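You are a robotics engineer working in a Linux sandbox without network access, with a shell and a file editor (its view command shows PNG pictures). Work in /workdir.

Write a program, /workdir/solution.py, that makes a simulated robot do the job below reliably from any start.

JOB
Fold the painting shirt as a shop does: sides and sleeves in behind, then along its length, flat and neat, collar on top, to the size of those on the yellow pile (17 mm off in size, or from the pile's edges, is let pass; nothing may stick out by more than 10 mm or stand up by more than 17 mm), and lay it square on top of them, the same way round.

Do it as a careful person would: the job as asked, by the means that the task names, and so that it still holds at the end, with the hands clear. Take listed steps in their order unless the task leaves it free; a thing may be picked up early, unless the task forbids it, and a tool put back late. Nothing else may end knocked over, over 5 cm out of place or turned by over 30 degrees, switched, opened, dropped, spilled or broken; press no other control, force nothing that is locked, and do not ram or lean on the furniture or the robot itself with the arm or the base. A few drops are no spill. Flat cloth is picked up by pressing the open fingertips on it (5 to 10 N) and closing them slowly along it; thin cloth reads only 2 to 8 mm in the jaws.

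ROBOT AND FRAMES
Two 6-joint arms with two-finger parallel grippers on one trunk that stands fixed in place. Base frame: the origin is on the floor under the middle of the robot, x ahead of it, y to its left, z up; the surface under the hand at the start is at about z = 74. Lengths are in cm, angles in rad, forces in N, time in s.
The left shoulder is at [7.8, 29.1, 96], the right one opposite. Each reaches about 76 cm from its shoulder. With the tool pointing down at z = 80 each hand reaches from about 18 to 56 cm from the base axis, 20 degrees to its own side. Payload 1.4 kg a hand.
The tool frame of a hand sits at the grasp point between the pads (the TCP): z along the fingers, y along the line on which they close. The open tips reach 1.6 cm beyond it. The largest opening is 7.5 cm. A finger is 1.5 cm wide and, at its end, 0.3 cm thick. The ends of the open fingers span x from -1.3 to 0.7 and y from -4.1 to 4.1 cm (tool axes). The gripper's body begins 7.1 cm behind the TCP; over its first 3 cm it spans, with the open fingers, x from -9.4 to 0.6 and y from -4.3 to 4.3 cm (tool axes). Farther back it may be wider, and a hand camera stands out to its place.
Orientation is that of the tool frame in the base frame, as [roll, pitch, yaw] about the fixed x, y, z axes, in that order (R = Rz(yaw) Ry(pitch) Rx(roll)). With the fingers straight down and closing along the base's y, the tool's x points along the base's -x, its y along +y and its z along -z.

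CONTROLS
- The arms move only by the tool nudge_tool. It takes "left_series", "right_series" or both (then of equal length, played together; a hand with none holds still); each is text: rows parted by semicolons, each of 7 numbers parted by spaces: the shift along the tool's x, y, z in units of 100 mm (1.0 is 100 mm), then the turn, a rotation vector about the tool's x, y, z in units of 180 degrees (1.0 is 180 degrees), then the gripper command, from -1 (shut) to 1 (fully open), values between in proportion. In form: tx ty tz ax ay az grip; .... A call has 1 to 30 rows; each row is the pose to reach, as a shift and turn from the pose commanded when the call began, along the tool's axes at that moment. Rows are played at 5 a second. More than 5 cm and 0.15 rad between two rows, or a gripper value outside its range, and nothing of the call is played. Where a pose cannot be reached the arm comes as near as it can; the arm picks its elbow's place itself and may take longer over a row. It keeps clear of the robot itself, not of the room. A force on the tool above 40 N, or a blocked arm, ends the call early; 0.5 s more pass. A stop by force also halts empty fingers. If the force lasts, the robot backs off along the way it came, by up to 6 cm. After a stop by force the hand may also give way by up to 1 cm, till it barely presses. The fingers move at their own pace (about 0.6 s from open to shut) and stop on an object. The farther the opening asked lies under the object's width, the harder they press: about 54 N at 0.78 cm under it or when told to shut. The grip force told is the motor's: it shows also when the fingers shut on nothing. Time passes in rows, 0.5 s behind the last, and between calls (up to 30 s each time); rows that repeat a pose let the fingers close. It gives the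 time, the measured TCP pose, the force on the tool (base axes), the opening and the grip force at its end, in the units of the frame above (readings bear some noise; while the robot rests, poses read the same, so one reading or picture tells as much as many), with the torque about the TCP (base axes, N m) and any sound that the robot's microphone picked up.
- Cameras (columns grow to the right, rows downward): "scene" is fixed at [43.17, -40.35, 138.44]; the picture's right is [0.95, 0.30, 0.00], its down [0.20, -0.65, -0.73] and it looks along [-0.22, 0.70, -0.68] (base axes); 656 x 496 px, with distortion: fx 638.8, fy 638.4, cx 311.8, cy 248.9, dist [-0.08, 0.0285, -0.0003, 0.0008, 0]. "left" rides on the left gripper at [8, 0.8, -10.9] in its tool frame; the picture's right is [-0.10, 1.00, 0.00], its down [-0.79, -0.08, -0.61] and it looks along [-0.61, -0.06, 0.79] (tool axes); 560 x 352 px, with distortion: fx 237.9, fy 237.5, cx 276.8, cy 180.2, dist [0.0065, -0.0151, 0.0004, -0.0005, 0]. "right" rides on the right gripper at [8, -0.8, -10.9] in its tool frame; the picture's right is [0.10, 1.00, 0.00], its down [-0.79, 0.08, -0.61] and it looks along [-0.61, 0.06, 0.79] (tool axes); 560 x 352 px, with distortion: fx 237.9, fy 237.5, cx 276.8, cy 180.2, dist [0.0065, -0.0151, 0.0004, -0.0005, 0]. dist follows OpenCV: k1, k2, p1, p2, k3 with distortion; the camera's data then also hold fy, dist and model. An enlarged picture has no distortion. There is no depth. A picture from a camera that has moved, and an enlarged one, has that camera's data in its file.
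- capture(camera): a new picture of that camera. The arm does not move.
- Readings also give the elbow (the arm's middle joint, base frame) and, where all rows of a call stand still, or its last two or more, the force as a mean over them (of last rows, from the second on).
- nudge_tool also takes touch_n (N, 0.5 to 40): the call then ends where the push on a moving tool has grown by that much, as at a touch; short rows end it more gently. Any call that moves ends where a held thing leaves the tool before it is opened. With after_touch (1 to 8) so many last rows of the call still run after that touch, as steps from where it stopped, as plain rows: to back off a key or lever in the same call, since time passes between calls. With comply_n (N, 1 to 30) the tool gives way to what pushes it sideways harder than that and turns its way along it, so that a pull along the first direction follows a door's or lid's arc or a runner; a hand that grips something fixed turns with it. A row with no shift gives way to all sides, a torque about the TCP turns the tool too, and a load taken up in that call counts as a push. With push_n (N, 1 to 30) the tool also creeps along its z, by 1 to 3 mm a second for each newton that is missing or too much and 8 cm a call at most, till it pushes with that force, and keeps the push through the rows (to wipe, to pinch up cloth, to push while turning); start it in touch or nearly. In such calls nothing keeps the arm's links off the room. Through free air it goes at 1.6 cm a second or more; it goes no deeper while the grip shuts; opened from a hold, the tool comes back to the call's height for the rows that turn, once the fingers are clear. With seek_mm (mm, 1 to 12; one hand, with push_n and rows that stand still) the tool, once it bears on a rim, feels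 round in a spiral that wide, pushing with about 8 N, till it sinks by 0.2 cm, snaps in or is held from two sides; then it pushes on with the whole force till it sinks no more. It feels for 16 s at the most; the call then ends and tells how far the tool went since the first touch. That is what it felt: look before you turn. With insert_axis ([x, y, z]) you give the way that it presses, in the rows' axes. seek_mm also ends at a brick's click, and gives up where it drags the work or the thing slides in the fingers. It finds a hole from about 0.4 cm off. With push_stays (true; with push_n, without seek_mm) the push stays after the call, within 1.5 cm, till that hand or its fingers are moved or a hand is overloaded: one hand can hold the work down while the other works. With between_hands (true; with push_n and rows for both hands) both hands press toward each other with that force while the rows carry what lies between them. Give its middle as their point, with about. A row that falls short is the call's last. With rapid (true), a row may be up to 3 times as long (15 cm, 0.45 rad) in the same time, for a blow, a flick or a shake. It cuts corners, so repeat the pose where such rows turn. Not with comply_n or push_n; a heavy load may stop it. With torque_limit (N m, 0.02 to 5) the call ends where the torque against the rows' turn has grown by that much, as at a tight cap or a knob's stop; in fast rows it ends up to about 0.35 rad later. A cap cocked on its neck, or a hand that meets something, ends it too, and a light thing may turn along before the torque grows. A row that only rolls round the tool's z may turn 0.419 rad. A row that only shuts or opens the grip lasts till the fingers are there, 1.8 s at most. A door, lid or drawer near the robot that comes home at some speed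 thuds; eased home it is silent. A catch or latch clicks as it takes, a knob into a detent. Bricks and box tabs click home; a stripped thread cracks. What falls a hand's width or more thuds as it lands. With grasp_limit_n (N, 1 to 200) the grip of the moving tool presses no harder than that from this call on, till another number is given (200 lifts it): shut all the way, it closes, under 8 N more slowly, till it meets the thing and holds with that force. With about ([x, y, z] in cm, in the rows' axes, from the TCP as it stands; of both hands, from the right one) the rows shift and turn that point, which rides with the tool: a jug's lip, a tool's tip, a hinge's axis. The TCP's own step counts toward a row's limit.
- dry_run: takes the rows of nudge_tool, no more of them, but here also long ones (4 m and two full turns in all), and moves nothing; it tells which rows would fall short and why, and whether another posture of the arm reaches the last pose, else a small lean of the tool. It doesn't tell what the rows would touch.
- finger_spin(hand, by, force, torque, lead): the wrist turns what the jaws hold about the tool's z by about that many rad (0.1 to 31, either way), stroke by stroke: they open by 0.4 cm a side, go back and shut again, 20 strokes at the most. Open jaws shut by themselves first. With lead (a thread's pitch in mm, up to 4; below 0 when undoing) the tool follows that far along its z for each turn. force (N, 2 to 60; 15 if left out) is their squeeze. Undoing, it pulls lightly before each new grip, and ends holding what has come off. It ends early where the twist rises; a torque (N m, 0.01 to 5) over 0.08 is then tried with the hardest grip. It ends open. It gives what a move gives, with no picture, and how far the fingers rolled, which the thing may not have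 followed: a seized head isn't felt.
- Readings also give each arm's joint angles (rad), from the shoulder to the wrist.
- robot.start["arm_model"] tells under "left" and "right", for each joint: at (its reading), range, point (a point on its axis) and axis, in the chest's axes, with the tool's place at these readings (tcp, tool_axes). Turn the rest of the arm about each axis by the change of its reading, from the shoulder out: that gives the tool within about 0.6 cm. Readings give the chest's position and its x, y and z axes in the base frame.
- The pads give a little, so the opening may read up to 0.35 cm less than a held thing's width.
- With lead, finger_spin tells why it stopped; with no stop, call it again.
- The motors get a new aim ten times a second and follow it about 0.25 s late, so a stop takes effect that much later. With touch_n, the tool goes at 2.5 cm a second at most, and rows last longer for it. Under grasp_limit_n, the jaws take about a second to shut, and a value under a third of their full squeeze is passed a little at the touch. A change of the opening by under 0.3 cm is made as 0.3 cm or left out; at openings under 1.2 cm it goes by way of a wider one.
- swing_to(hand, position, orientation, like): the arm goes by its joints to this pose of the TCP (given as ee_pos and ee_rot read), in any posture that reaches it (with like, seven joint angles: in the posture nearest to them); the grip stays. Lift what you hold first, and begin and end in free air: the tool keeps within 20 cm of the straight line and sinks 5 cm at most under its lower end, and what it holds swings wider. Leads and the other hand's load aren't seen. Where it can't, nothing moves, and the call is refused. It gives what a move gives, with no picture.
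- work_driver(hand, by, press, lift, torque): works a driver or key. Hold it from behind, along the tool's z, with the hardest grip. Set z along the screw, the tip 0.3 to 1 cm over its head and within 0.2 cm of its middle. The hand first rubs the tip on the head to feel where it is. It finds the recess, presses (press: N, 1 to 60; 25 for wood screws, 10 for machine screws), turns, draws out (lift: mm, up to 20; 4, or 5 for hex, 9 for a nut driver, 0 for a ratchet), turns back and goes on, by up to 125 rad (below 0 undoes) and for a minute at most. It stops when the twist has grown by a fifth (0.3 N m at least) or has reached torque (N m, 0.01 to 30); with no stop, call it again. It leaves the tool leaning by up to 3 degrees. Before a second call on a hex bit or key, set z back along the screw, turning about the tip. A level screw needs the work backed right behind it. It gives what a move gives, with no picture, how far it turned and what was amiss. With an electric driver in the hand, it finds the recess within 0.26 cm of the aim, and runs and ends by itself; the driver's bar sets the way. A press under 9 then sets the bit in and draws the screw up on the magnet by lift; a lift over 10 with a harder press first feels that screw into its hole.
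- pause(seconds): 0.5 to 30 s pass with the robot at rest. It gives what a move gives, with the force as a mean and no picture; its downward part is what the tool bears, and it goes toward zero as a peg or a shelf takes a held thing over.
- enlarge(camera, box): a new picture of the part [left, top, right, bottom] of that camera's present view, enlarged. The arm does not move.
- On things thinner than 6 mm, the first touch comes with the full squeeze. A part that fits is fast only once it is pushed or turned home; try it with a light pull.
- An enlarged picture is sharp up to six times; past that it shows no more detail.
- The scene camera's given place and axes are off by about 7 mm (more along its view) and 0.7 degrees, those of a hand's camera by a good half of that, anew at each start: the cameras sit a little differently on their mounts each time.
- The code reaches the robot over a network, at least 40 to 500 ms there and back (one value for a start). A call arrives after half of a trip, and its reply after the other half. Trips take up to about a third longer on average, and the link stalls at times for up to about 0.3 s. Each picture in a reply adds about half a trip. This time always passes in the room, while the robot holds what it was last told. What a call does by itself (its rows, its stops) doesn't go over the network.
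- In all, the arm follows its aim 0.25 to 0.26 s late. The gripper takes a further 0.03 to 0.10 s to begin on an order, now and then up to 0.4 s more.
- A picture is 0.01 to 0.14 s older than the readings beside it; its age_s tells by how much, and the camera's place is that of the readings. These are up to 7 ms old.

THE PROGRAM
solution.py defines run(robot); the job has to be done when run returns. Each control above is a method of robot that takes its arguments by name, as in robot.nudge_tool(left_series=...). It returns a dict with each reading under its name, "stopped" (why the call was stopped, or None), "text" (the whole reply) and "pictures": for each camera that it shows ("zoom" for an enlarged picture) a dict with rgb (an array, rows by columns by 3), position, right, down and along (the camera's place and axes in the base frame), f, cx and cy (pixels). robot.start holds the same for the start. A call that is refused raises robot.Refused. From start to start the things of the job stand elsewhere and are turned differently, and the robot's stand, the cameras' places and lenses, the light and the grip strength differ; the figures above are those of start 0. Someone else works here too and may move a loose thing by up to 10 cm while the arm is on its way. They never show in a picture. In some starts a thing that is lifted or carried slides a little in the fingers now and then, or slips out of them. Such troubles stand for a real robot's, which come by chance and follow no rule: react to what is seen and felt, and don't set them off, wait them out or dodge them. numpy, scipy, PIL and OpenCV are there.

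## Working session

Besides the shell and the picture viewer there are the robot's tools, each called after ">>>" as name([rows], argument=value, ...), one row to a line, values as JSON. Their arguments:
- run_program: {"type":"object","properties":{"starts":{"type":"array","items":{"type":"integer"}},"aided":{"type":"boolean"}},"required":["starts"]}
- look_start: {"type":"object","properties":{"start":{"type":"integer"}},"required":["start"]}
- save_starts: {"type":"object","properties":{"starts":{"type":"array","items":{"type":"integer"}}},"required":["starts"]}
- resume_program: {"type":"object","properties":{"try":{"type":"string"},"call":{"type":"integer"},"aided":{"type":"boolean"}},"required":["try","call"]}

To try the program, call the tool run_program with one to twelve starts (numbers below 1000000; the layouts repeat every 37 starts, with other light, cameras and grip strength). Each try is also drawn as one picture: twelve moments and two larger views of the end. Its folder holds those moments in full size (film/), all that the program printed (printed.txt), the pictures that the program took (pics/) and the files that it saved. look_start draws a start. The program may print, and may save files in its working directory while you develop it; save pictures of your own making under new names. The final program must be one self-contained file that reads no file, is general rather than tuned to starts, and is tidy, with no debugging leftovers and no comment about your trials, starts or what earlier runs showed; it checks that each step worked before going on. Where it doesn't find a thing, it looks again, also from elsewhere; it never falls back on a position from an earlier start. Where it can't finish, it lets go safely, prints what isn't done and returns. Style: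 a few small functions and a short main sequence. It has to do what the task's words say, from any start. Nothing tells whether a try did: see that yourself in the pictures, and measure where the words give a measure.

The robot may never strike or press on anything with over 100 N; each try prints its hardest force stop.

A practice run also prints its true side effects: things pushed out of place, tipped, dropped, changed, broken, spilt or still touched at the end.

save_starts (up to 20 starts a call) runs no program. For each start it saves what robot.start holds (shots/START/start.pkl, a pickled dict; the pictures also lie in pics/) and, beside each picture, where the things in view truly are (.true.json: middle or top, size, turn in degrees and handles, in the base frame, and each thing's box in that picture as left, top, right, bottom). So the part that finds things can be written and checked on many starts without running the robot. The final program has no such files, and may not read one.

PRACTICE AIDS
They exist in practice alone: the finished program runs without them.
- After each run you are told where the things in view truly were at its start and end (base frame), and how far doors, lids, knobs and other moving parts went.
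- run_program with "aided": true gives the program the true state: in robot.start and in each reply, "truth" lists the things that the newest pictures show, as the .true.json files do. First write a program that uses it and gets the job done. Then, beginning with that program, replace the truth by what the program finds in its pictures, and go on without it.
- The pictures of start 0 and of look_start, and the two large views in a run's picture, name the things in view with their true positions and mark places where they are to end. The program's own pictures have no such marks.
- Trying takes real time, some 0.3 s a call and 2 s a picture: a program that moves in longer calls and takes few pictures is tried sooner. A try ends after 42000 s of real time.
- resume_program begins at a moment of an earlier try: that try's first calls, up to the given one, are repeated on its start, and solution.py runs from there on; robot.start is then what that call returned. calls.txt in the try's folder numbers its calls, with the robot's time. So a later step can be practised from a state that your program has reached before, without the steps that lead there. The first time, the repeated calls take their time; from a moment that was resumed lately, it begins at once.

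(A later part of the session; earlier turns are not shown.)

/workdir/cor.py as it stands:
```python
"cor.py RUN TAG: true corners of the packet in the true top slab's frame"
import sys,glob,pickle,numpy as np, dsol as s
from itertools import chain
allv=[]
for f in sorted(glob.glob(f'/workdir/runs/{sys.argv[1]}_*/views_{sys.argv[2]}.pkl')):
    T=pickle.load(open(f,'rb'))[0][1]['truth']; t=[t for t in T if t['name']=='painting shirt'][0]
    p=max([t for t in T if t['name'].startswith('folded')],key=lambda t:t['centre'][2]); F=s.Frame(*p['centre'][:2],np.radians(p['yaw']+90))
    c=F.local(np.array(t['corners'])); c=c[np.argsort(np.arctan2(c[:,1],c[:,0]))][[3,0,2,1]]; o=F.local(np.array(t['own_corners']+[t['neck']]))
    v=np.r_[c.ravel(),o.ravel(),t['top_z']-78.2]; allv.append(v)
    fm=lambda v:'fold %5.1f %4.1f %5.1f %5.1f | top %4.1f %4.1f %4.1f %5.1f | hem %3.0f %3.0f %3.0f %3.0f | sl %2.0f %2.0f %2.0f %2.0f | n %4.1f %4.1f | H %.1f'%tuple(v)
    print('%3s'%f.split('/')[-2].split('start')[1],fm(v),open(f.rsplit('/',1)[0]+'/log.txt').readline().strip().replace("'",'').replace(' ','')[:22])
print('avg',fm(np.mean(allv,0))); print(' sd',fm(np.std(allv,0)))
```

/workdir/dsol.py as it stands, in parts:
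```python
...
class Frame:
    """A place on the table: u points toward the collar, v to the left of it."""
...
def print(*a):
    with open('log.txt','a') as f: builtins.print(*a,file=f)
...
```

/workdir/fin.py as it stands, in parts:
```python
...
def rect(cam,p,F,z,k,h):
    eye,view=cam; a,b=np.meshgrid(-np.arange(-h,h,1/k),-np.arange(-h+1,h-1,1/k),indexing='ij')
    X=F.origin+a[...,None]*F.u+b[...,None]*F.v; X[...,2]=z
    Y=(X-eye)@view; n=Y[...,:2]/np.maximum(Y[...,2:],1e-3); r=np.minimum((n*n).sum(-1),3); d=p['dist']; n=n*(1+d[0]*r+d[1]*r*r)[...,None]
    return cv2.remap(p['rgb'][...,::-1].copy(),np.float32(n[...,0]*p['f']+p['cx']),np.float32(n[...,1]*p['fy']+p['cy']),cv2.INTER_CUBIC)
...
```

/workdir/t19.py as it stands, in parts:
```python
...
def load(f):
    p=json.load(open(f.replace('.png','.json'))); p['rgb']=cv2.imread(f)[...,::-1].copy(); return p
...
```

View /workdir/runs/080_start1213/film.png

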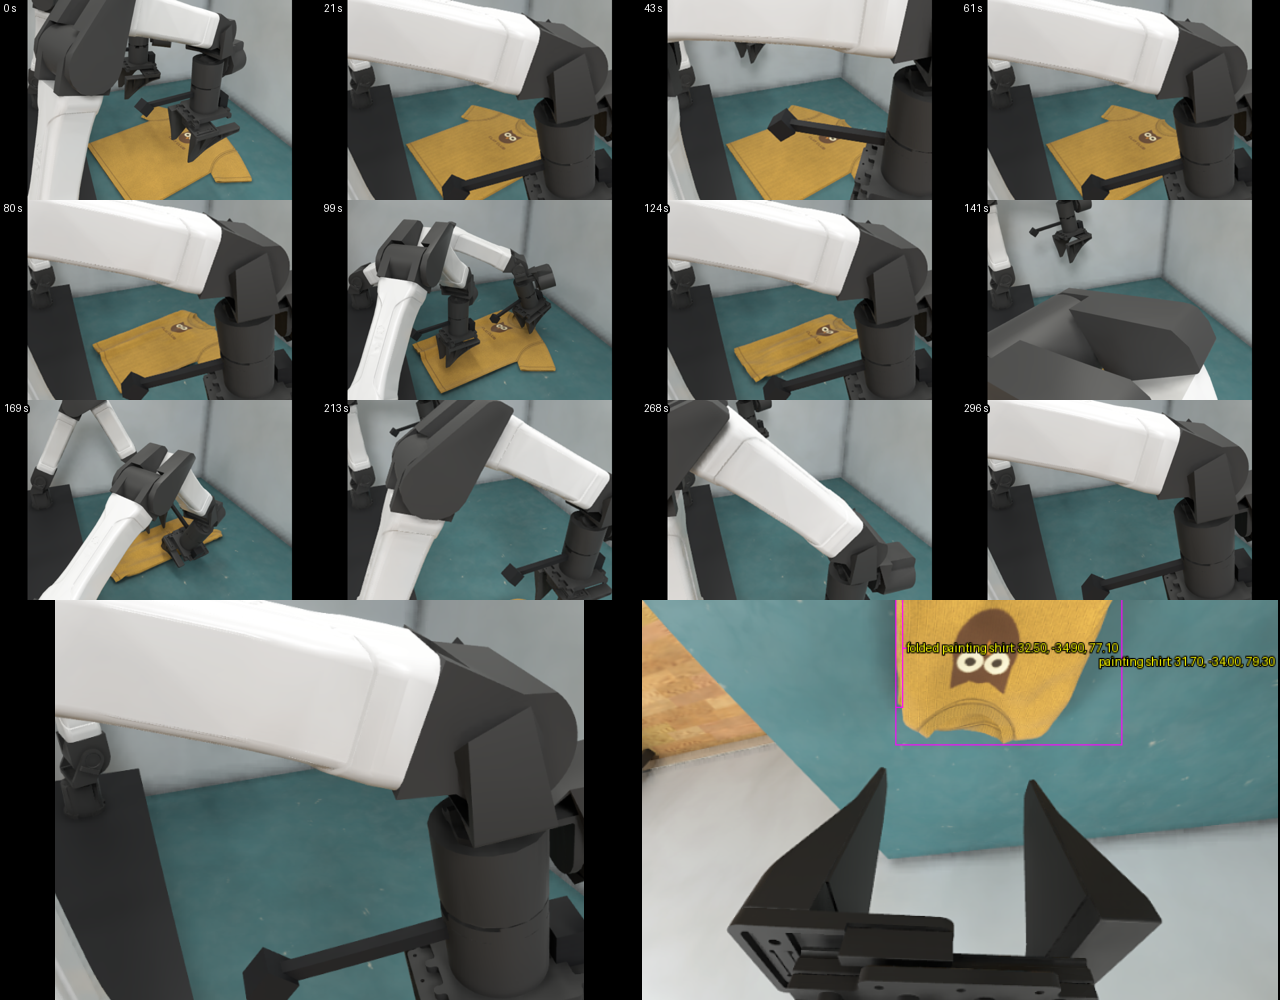

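```bash
cd /workdir && diff runs/079_start1195/solution.py solution.py | head -120; head -30 runs/079_start1195/log.txt | cut -c1-300; cat as.py; cat q.sh
```

```text
253d252
<         self.t = reply["t"]  #DEBUG
256d254
<             print("STOP", why[:40], why[40:][-110:], [(a.width, a.force.tolist()) for a in moved])  #DEBUG
417d414
<     print('changed', bared)  #DEBUG
578d574
<     print('plan', len(paths), misses[0].round(1), misses.max().round(1), misses.argmax(), misses[-1].round(1), 'gap', len(path[0]) > 1 and np.min([arm_gaps(*[balls(a, q) for a, q in p.items()]).min() for p in path]).round(1))  #DEBUG
607d602
<         print('travel via', arm.name, arm.aim.round(2), joints.round(2))  #DEBUG
612d606
<         print('refused', arm.name, joints.round(2))  #DEBUG
644d637
<         print('press', *['%s %.2f %.1f %.1f' % (a.name, push[a], a.pose()[0][2] - TABLE, a.force[2] - free[a]) for a in touch])  #DEBUG
670d662
<         print('shut', rig.t, *['%s %.2f %s' % (a.name, a.width, (a.pose()[0] - a.true(touch[a])[0]).round(2)) for a in touch])  #DEBUG
693d684
<         print('over', *['%s %s' % (a.name, (a.pose()[0] - poses[a][0]).round(2)) for a in postures])  #DEBUG
695d685
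<         print('deep', *['%s %s' % (a.name, (a.pose()[0] - poses[a][0]).round(2)) for a in postures])  #DEBUG
749d738
<     keep(rig, views, target)  #DEBUG
801,802d789
<         print(arm.name, ((arm.errors - USUAL_ERRORS) / ERROR_SPREAD).round(1).tolist())  #DEBUG
<     print("miss", np.round([np.median(abs(f(x[i]))) for i, f in terms], 1).tolist(), np.std(x[51:] / play).round(2))  #DEBUG
867d853
<             report_pile(rig, pile, miss)  #DEBUG
909d894
<     print('folds', x[:2].round(1), np.degrees(x[2]).round(1), list(guess.folds), x[3:].round(1), 'eyes', Frame(*x[:3]).local(eyes.mean(0)).round(1), np.percentile(edge_miss(x), [2, 25, 75, 98]).round(1))  #DEBUG
970d954
<         print('held', [(a.width, (a.pose()[0] - a.true(a.aim)[0]).round(1).tolist()) for a in rig.arms])  #DEBUG
1044d1027
<     keep(rig, [view], neck.origin, 'G')  #DEBUG
1048d1030
<     print('collar', len(points), ahead.round(1), np.degrees(turned).round(1))  #DEBUG
1057d1038
<     keep(rig, [view], rig.pile.origin, 'H')  #DEBUG
1060d1040
<     print('owl', shift.round(1))  #DEBUG
1068d1047
<     keep(rig, views, rig.pile.origin, 'L')  #DEBUG
1092d1070
<     print('aside %.1f,%.1f' % (pile_aside, collar_aside)); report_shirt(slabs(TRUTH[0])[-1])  #DEBUG
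1098,1099d1075
<         print('aside %.1f,%.1f' % tuple(landing(rig, goal))); report_shirt(slabs(TRUTH[0])[-1])  #DEBUG
<     print('goal', *rig.pile.way_to(goal))  #DEBUG
1108d1083
<         TAG[0] = 'N'; save(rig, shirt=(shirt.place.values(), shirt.folds)); TAG[0] = 'L'  #DEBUG
1199d1173
<             print('pz %.1f %.0f' % (arm.pose()[0][2] - TABLE, arm.force[2]))  #DEBUG
1207d1180
<         print('push to', fmt(goal.values()))  #DEBUG
1236d1208
<         TAG[0] = 'A'  #DEBUG
1238d1209
<         report_shirt(shirt.place); TAG[0] = 'B'  #DEBUG
1240d1210
<         report_shirt(shirt.place); TAG[0] = 'N'  #DEBUG
1245d1214
<         check(rig, 'C')  #DEBUG
1247d1215
<         TAG[0] = 'E'  #DEBUG
1249d1216
<     extra(rig); TAG[0] = 'D'  #DEBUG
1253,1314d1219
< 
< 
< import pickle, time, builtins
< def true_frame(truth):
<     s=[t for t in truth if t['name']=='painting shirt'][0]
<     c=np.array(s['own_corners']); hm=(c[0]+c[1])/2; v=c[3]-c[2]+c[0]-c[1]
<     return Frame(hm[0],hm[1],np.arctan2(-v[0],v[1]))
< LAY=[(44.9,9.9),(42.0,-0.6),(46.4,-3.0),(43.5,-10.2),(51.6,15.1),(52.3,-6.6),(46.9,5.5),(44.4,13.0),(47.2,1.3),(44.8,6.5),(43.8,2.5),(46.8,12.1),(42.5,4.7),(49.1,2.1),(47.1,0.0),(46.0,-1.4),(46.9,1.8),(46.2,0.1),(52.3,10.9),(50.9,6.9),(42.2,13.9),(50.7,8.5),(45.9,0.9),(43.9,2.6),(47.0,6.8),(43.1,6.0),(43.3,2.0),(46.9,2.2),(43.6,4.6),(43.9,6.9),(43.3,-2.7),(46.0,4.4),(45.7,1.2),(47.6,-4.3),(43.5,11.2),(52.8,6.2),(50.1,7.1)]
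< def layout(robot):
<     s=[t for t in robot.start['truth'] if t['name']=='painting shirt'][0]
<     return int(np.linalg.norm(np.array(LAY)-s['centre'][:2],axis=1).argmin())
< def print(*a):
<     with open('log.txt','a') as f: builtins.print(*a,file=f)
< TAG=['P']; TRUTH=[[]]
< def spy(robot):
<     class R:
<         def __getattr__(s,k): return getattr(robot,k)
<         def capture(s,**k):
<             r=robot.capture(**k)
<             if k['camera']!='scene': TRUTH[0]=r.get('truth',[])
<             return r
<     return R()
< def slabs(T):
<     return [Frame(*t['centre'][:2],np.radians(t['yaw']+90)) for t in sorted([t for t in T if t['name'].startswith('folded')],key=lambda t:t['centre'][2])]
< def fmt(v): return '(%.1f %.1f %.0f)'%(v[0],v[1],np.degrees(v[2]))
< def snap(rig,tag,cams=('scene','left','right')):
<     for c in cams: cv2.imwrite('s_%s_%s.png'%(tag,c),rig.robot.capture(camera=c)['pictures'][c]['rgb'][...,::-1])
< def keep(rig,views,target,tag=None):
<     for v in views: v.picture['target']=target; v.picture['truth']=TRUTH[0]
<     pickle.dump([(v.camera(),v.picture) for v in views],open('views_%s.pkl'%(tag or TAG[0]),'wb'))
< def report_pile(rig,p,miss):
<     T=slabs(TRUTH[0]); print('pile',TAG[0],fmt(p.values()),'miss %.2f'%miss,'err',T and fmt(T[-1].way_to(p)),'lower',len(T)>1 and fmt(T[1].way_to(T[0])))
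< def report_shirt(F):
<     for t in TRUTH[0]:
<         if t['name']=='painting shirt': print(TAG[0],'corners',F.local(np.array(t['own_corners']+[t['neck']])).round(1).tolist(),'top',t['top_z'])
< def save(rig,**k):
<     pickle.dump(dict(arms=[vars(a) for a in rig.arms],pile=rig.pile.values(),**k),open('state_%s.pkl'%TAG[0],'wb')); print(TAG[0],'ends at',rig.t)
< def resume_rig(robot):
<     rig=Rig.__new__(Rig); rig.robot=robot; st=pickle.loads(STATE); rig.arms=[]
<     for d in st['arms']:
<         a=Arm.__new__(Arm); vars(a).update(d); a.read(robot.start); rig.arms.append(a)
<     rig.left,rig.right=rig.arms; rig.t=0; rig.trunk_room=3.0; rig.pile=Frame(*st['pile'])
<     return rig,st
< def sides(rig,F,tag,z=9.5):
<     o=[]
<     for a,b in ((rig.left,-np.pi/2),(rig.right,np.pi/2)):
<         P,m=min((first_postures(rig,{a:(0,l,0)},line(F.at(0,a.side*19,z),F.angle+b)) for l in (1.15,)),key=lambda f:f[1])
<         up=reach(rig,{a:(a.true(P[a])[0]+14*UP,a.true(P[a])[1])},P)[0]
<         if m<1.5 and travel(rig,a,up[a]):
<             follow(rig,[P],OPEN); v=View(rig,a); o.append((v.camera(),v.picture)); follow(rig,[up],OPEN); park(rig)
<     pickle.dump((o,F.values()),open('side_%s.pkl'%tag,'wb'))
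< 
< def run(robot):
<     robot=spy(robot); rig,st=resume_rig(robot)
<     for a in rig.arms: a.aim=PARKED; a.opening=OPEN if a.width>7 else 3; a.errors=USUAL_ERRORS
C corners [[9.0, 4.1], [9.3, -1.1], [2.6, 5.1], [2.2, -5.7], [9.8, -0.9]] top 80.9
[([[-11.3, 7.6], [-10.8, -8.1], [9.2, -9.0], [7.9, 9.8]], {'name': 'painting shirt', 'centre': [47.4, -32.5, 79.2], 'corners': [[36.1, -27.2, 79.0], [39.3, -42.5, 79.3], [59.1, -40.0, 78.4], [54.6, -21.7, 78.6]], 'top_z': 80.9, 'own_corners': [[56.7, -27.1, 78.7], [57.9, -32.2, 78.6], [50.2, -27.2, 
import glob,re,sys,numpy as np
for d in sorted(glob.glob('runs/%s_*'%sys.argv[1])):
    log=open(d+'/log.txt').read(); o=d[-4:]+' '+re.findall(r'^collar.*',log,re.M)[-1]+' '+re.findall(r'^owl.*',log,re.M)[-1]+re.findall(r'^pile N .* err (\(.*?\))',log,re.M)[-1]
    for a,c in re.findall(r'^aside (\S+)\nL corners (.*) top',log,re.M):
        c=np.array(eval(c)); o+=' | as %4s neck %4.1f %4.1f hem %4.1f %4.1f gap %.1f'%(a,*c[4],*c[:2].mean(0),c[0,1]-c[1,1])
    print(o)
export OMP_NUM_THREADS=1
python fin.py $1 E 6 9; python cor.py $1 E | sed 's/CROSS_CREASE//'; python tab.py $1; python - $1 <<'Q'
import sys,pickle,numpy as np,re
D=pickle.load(open('tab.pkl','rb'))
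for n,d in D.items():
    if n[:3]==sys.argv[1]:
        log=open('runs/%s/log.txt'%n.replace('_','_start')).read(); f=list(d['folds'].values())
        print(n[4:],'f%2d'%list(d['folds'])[0],'c %.1f %.1f t %.1f'%(f[0].mean(),f[1].mean(),np.diff(f[0]+f[1])[0]),'W %.1f L %.1f'%(np.diff(d['b'])[0],np.diff(d['a'])[0]),d['grip'],*re.findall(r'^(?:Drawing|Not).*',log,re.M))
Q
date
```

```bash
cd /workdir && tail -8 runs/079_start1195/solution.py | cut -c1-500
```

```text
    for a in rig.arms: a.aim=PARKED; a.opening=OPEN if a.width>7 else 3; a.errors=USUAL_ERRORS
    rig.pile=None; TAG[0]='C'; look_down(rig,[rig.right],np.array([40,-38,79.]),(0,)); P=slabs(TRUTH[0])[-1]; report_shirt(P)
    print([(P.local(np.array(t['corners'])).round(1).tolist(),t) for t in TRUTH[0] if t['name']=='painting shirt'])
    rig.pile=P; sides(rig,P,'E')

STATE=b'\x80\x04\x95\x8d\x0c\x00\x00\x00\x00\x00\x00}\x94(\x8c\x04arms\x94]\x94(}\x94(\x8c\x04name\x94\x8c\x04left\x94\x8c\x04side\x94K\x01\x8c\x04zero\x94\x8c\x16numpy._core.multiarray\x94\x8c\x0c_reconstruct\x94\x93\x94\x8c\x05numpy\x94\x8c\x07ndarray\x94\x93\x94K\x00\x85\x94C\x01b\x94\x87\x94R\x94(K\x01K\x06\x85\x94h\x0b\x8c\x05dtype\x94\x93\x94\x8c\x02f8\x94\x89\x88\x87\x94R\x94(K\x03\x8c\x01<\x94NNNJ\xff\xff\xff\xffJ\xff\xff\xff\xffK\x00t\x94b\x89C0\xf8\xdfJvl\x04\xd2?\x05n\xdd\xcdS\x1d\xce

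V={}
```

```bash
cd /workdir && cp runs/079_start1195/solution.py replay_solution.py && cp replay_solution.py solution.py
```

```text
(no output)
```

>>> resume_program(try="080_start1213", call=172, aided=true)

```text
start 1213: the program ran to its end; ended at 313 s after 14 calls; force stops 0; side effects: none; picture: runs/081_start1213/film.png
truly, at the start (base frame, cm): painting shirt middle [43.9, 6.8, 74.2], its own corners (two of the hem, then the upper outer ends) [[17.6, 17.9, 74.2], [25.0, -14.6, 74.2], [60.7, -15.2, 74.3], [49.4, 34.0, 74.3]], the middle of its top edge [63.7, 11.4, 74.2], 100% lying open; folded painting shirt middle [31.8, -35.1, 77.1], turned -109.0 degrees; folded painting shirt middle [32.7, -34.8, 75.0], turned -112.0 degrees
truly, at the end (base frame, cm): painting shirt middle [31.7, -34.0, 79.3], its own corners (two of the hem, then the upper outer ends) [[42.3, -31.5, 78.5], [40.3, -38.8, 78.7], [35.2, -31.3, 79.5], [33.7, -40.3, 79.2]], the middle of its top edge [41.9, -39.0, 78.4], 27% lying open; folded painting shirt middle [32.5, -34.9, 77.1], turned -110.0 degrees; folded painting shirt middle [33.3, -35.0, 75.0], turned -111.0 degrees
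```

>>> resume_program(try="080_start1212", call=164, aided=true)

```text
start 1212: the program ran to its end; ended at 365 s after 9 calls; force stops 0; side effects: none; picture: runs/082_start1212/film.png
truly, at the start (base frame, cm): painting shirt middle [43.6, 4.6, 74.2], its own corners (two of the hem, then the upper outer ends) [[23.1, 24.5, 74.2], [18.3, -8.5, 74.2], [51.2, -22.0, 74.3], [58.6, 27.9, 74.3]], the middle of its top edge [63.7, 1.6, 74.2], 100% lying open; folded painting shirt middle [37.7, -42.9, 77.1], turned -68.0 degrees; folded painting shirt middle [38.5, -42.1, 75.0], turned -71.0 degrees
truly, at the end (base frame, cm): painting shirt middle [35.6, -43.2, 79.3], its own corners (two of the hem, then the upper outer ends) [[44.4, -38.5, 79.2], [45.6, -42.5, 78.9], [37.8, -39.4, 79.4], [40.2, -48.7, 79.2]], the middle of its top edge [45.8, -40.7, 78.3], 26% lying open; folded painting shirt middle [36.8, -43.1, 77.1], turned -71.0 degrees; folded painting shirt middle [37.6, -42.4, 75.0], turned -72.0 degrees
```

>>> resume_program(try="080_start1210", call=190, aided=true)

```text
start 1210: the program ran to its end; ended at 328 s after 9 calls; force stops 0; side effects: none; picture: runs/083_start1210/film.png
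truly, at the start (base frame, cm): painting shirt middle [43.3, 2.0, 74.2], its own corners (two of the hem, then the upper outer ends) [[21.4, 20.2, 74.2], [19.1, -13.0, 74.2], [53.0, -24.0, 74.3], [56.5, 26.3, 74.3]], the middle of its top edge [63.5, 0.6, 74.2], 100% lying open; folded painting shirt middle [31.2, -41.9, 77.1], turned -75.0 degrees; folded painting shirt middle [32.2, -40.6, 75.0], turned -78.0 degrees
truly, at the end (base frame, cm): painting shirt middle [31.7, -40.9, 79.4], its own corners (two of the hem, then the upper outer ends) [[39.3, -35.3, 78.7], [40.4, -43.4, 78.5], [33.9, -35.7, 80.4], [36.5, -44.3, 79.3]], the middle of its top edge [43.2, -39.4, 78.2], 27% lying open; folded painting shirt middle [32.0, -41.2, 77.1], turned -78.0 degrees; folded painting shirt middle [33.1, -40.1, 75.0], turned -78.0 degrees
```

```bash
cd /workdir && cp old/final_077.py solution.py && for d in runs/081_* runs/082_* runs/083_*; do echo $d; cat $d/log.txt; done
```

```text
runs/081_start1213
C corners [[8.0, 6.5], [8.7, -1.0], [1.3, 4.3], [3.0, -4.7], [10.2, -0.6]] top 81.3
[([[-10.2, -8.2], [10.0, -8.2], [9.3, 9.1], [-10.6, 8.6]], {'name': 'painting shirt', 'centre': [31.7, -34.0, 79.3], 'corners': [[20.1, -39.1, 78.9], [39.1, -46.0, 78.3], [44.4, -29.5, 78.8], [25.5, -23.2, 80.0]], 'top_z': 81.3, 'own_corners': [[42.3, -31.5, 78.5], [40.3, -38.8, 78.7], [35.2, -31.3, 79.5], [33.7, -40.3, 79.2]], 'lies_open': 0.27, 'neck': [41.9, -39.0, 78.4]})]
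runs/082_start1212
C corners [[8.7, 1.9], [8.5, -2.3], [2.2, 3.2], [1.4, -6.4], [9.3, -0.7]] top 81.1
[([[-10.4, 9.3], [-10.8, -7.6], [8.9, -9.4], [9.9, 7.8]], {'name': 'painting shirt', 'centre': [35.6, -43.2, 79.3], 'corners': [[23.9, -37.7, 79.5], [29.1, -53.8, 78.6], [48.3, -49.1, 78.9], [43.6, -32.5, 79.5]], 'top_z': 81.1, 'own_corners': [[44.4, -38.5, 79.2], [45.6, -42.5, 78.9], [37.8, -39.4, 79.4], [40.2, -48.7, 79.2]], 'lies_open': 0.26, 'neck': [45.8, -40.7, 78.3]})]
runs/083_start1210
C corners [[8.4, 4.3], [7.8, -3.9], [3.0, 5.0], [3.8, -4.0], [11.3, -0.6]] top 81.6
[([[-8.7, 9.4], [-9.3, -7.8], [11.1, -8.7], [10.3, 9.3]], {'name': 'painting shirt', 'centre': [31.7, -40.9, 79.4], 'corners': [[21.5, -33.8, 79.6], [24.5, -50.8, 78.8], [44.7, -47.4, 78.2], [40.1, -30.0, 78.1]], 'top_z': 81.6, 'own_corners': [[39.3, -35.3, 78.7], [40.4, -43.4, 78.5], [33.9, -35.7, 80.4], [36.5, -44.3, 79.3]], 'lies_open': 0.27, 'neck': [43.2, -39.4, 78.2]})]
```

```bash
cd /workdir && export OMP_NUM_THREADS=1 && cat > rv.py <<'E'
import sys,glob,pickle,cv2,numpy as np,dsol as s
from fin import rect
rows=[]
for r in sys.argv[1:]:
    d=glob.glob(f'runs/{r}_*')[0]
    o,F=pickle.load(open(d+'/side_E.pkl','rb')); F=s.Frame(*F)
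    cam,p=pickle.load(open(d+'/views_C.pkl','rb'))[0]
    k,h=12,15
    im=rect(cam,p,F,79.3,k,h)
    cv2.putText(im,d[-4:],(2,12),0,.5,(0,0,0),1)
    ims=[im]+[cv2.resize(q['rgb'][20:220,130:430,::-1],(540,360),interpolation=cv2.INTER_CUBIC) for c,q in o]
    ims+=[np.zeros((360,540,3),np.uint8)]*(3-len(ims))
    rows.append(np.hstack(ims))
cv2.imwrite('pics/m.png',np.vstack(rows))
E
python rv.py 081 082 083
```

```text
(no output)
```

View /workdir/pics/m.png

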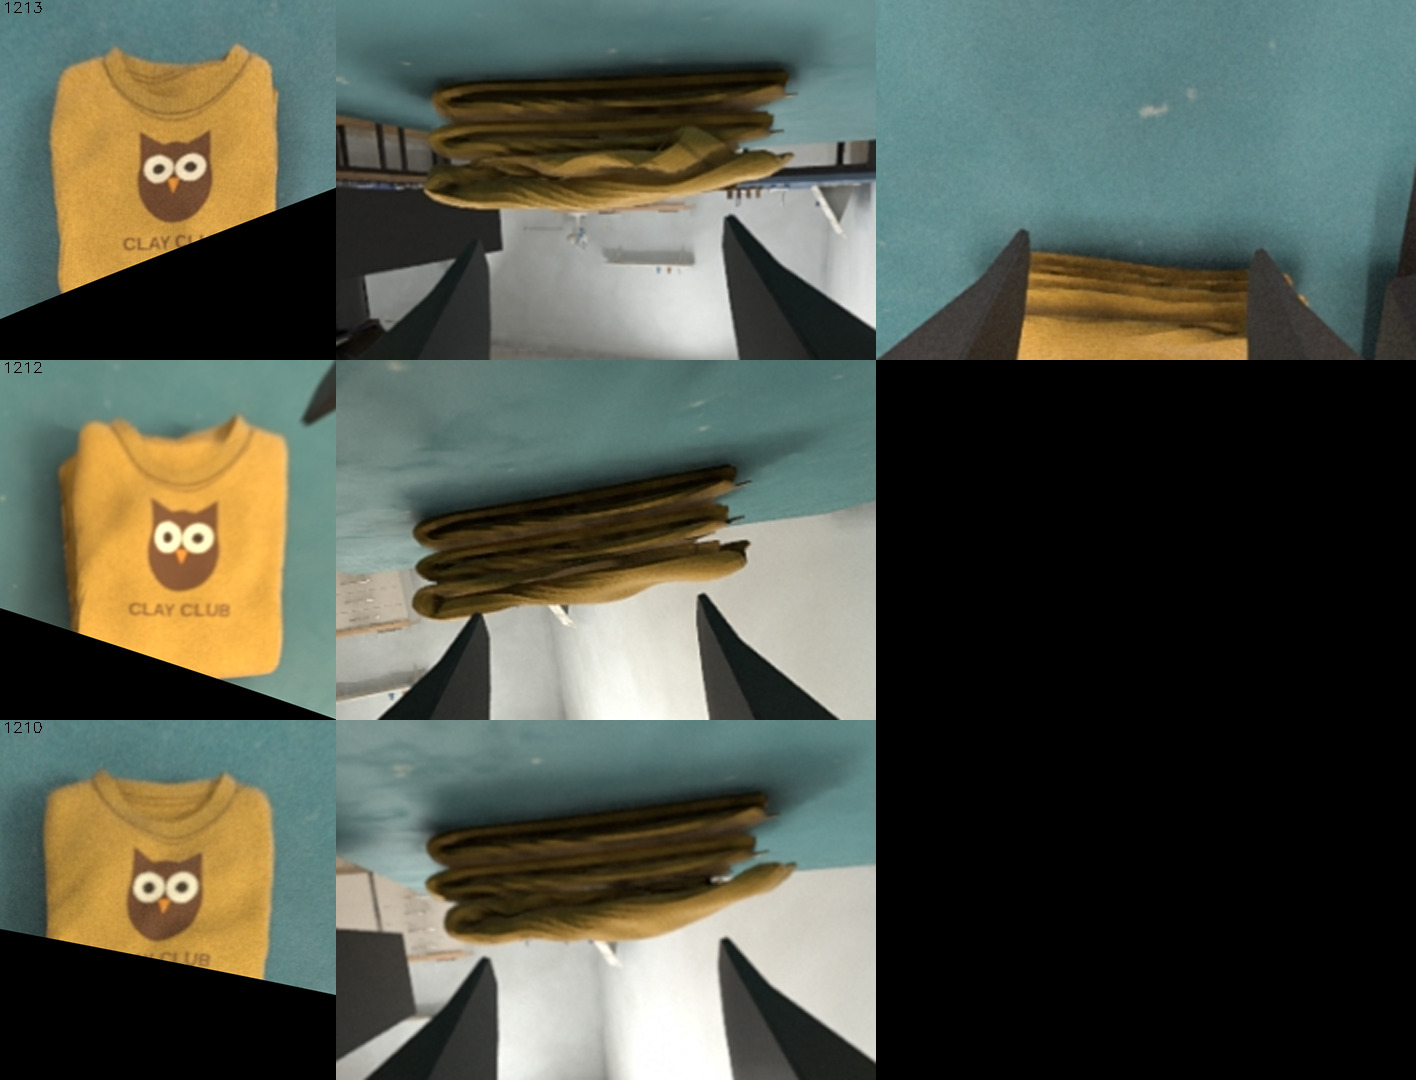

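```bash
cd /workdir && cmp solution.py runs/080_start1217/solution.py && echo "same as the file last run" && python -c "import solution; print(solution.run)" && (grep -nE "DEBUG|pickle|open\(|truth|imwrite" solution.py || echo "no leftovers")
```

```text
same as the file last run
<function run at 0x7fb6a46f1b20>
no leftovers
```

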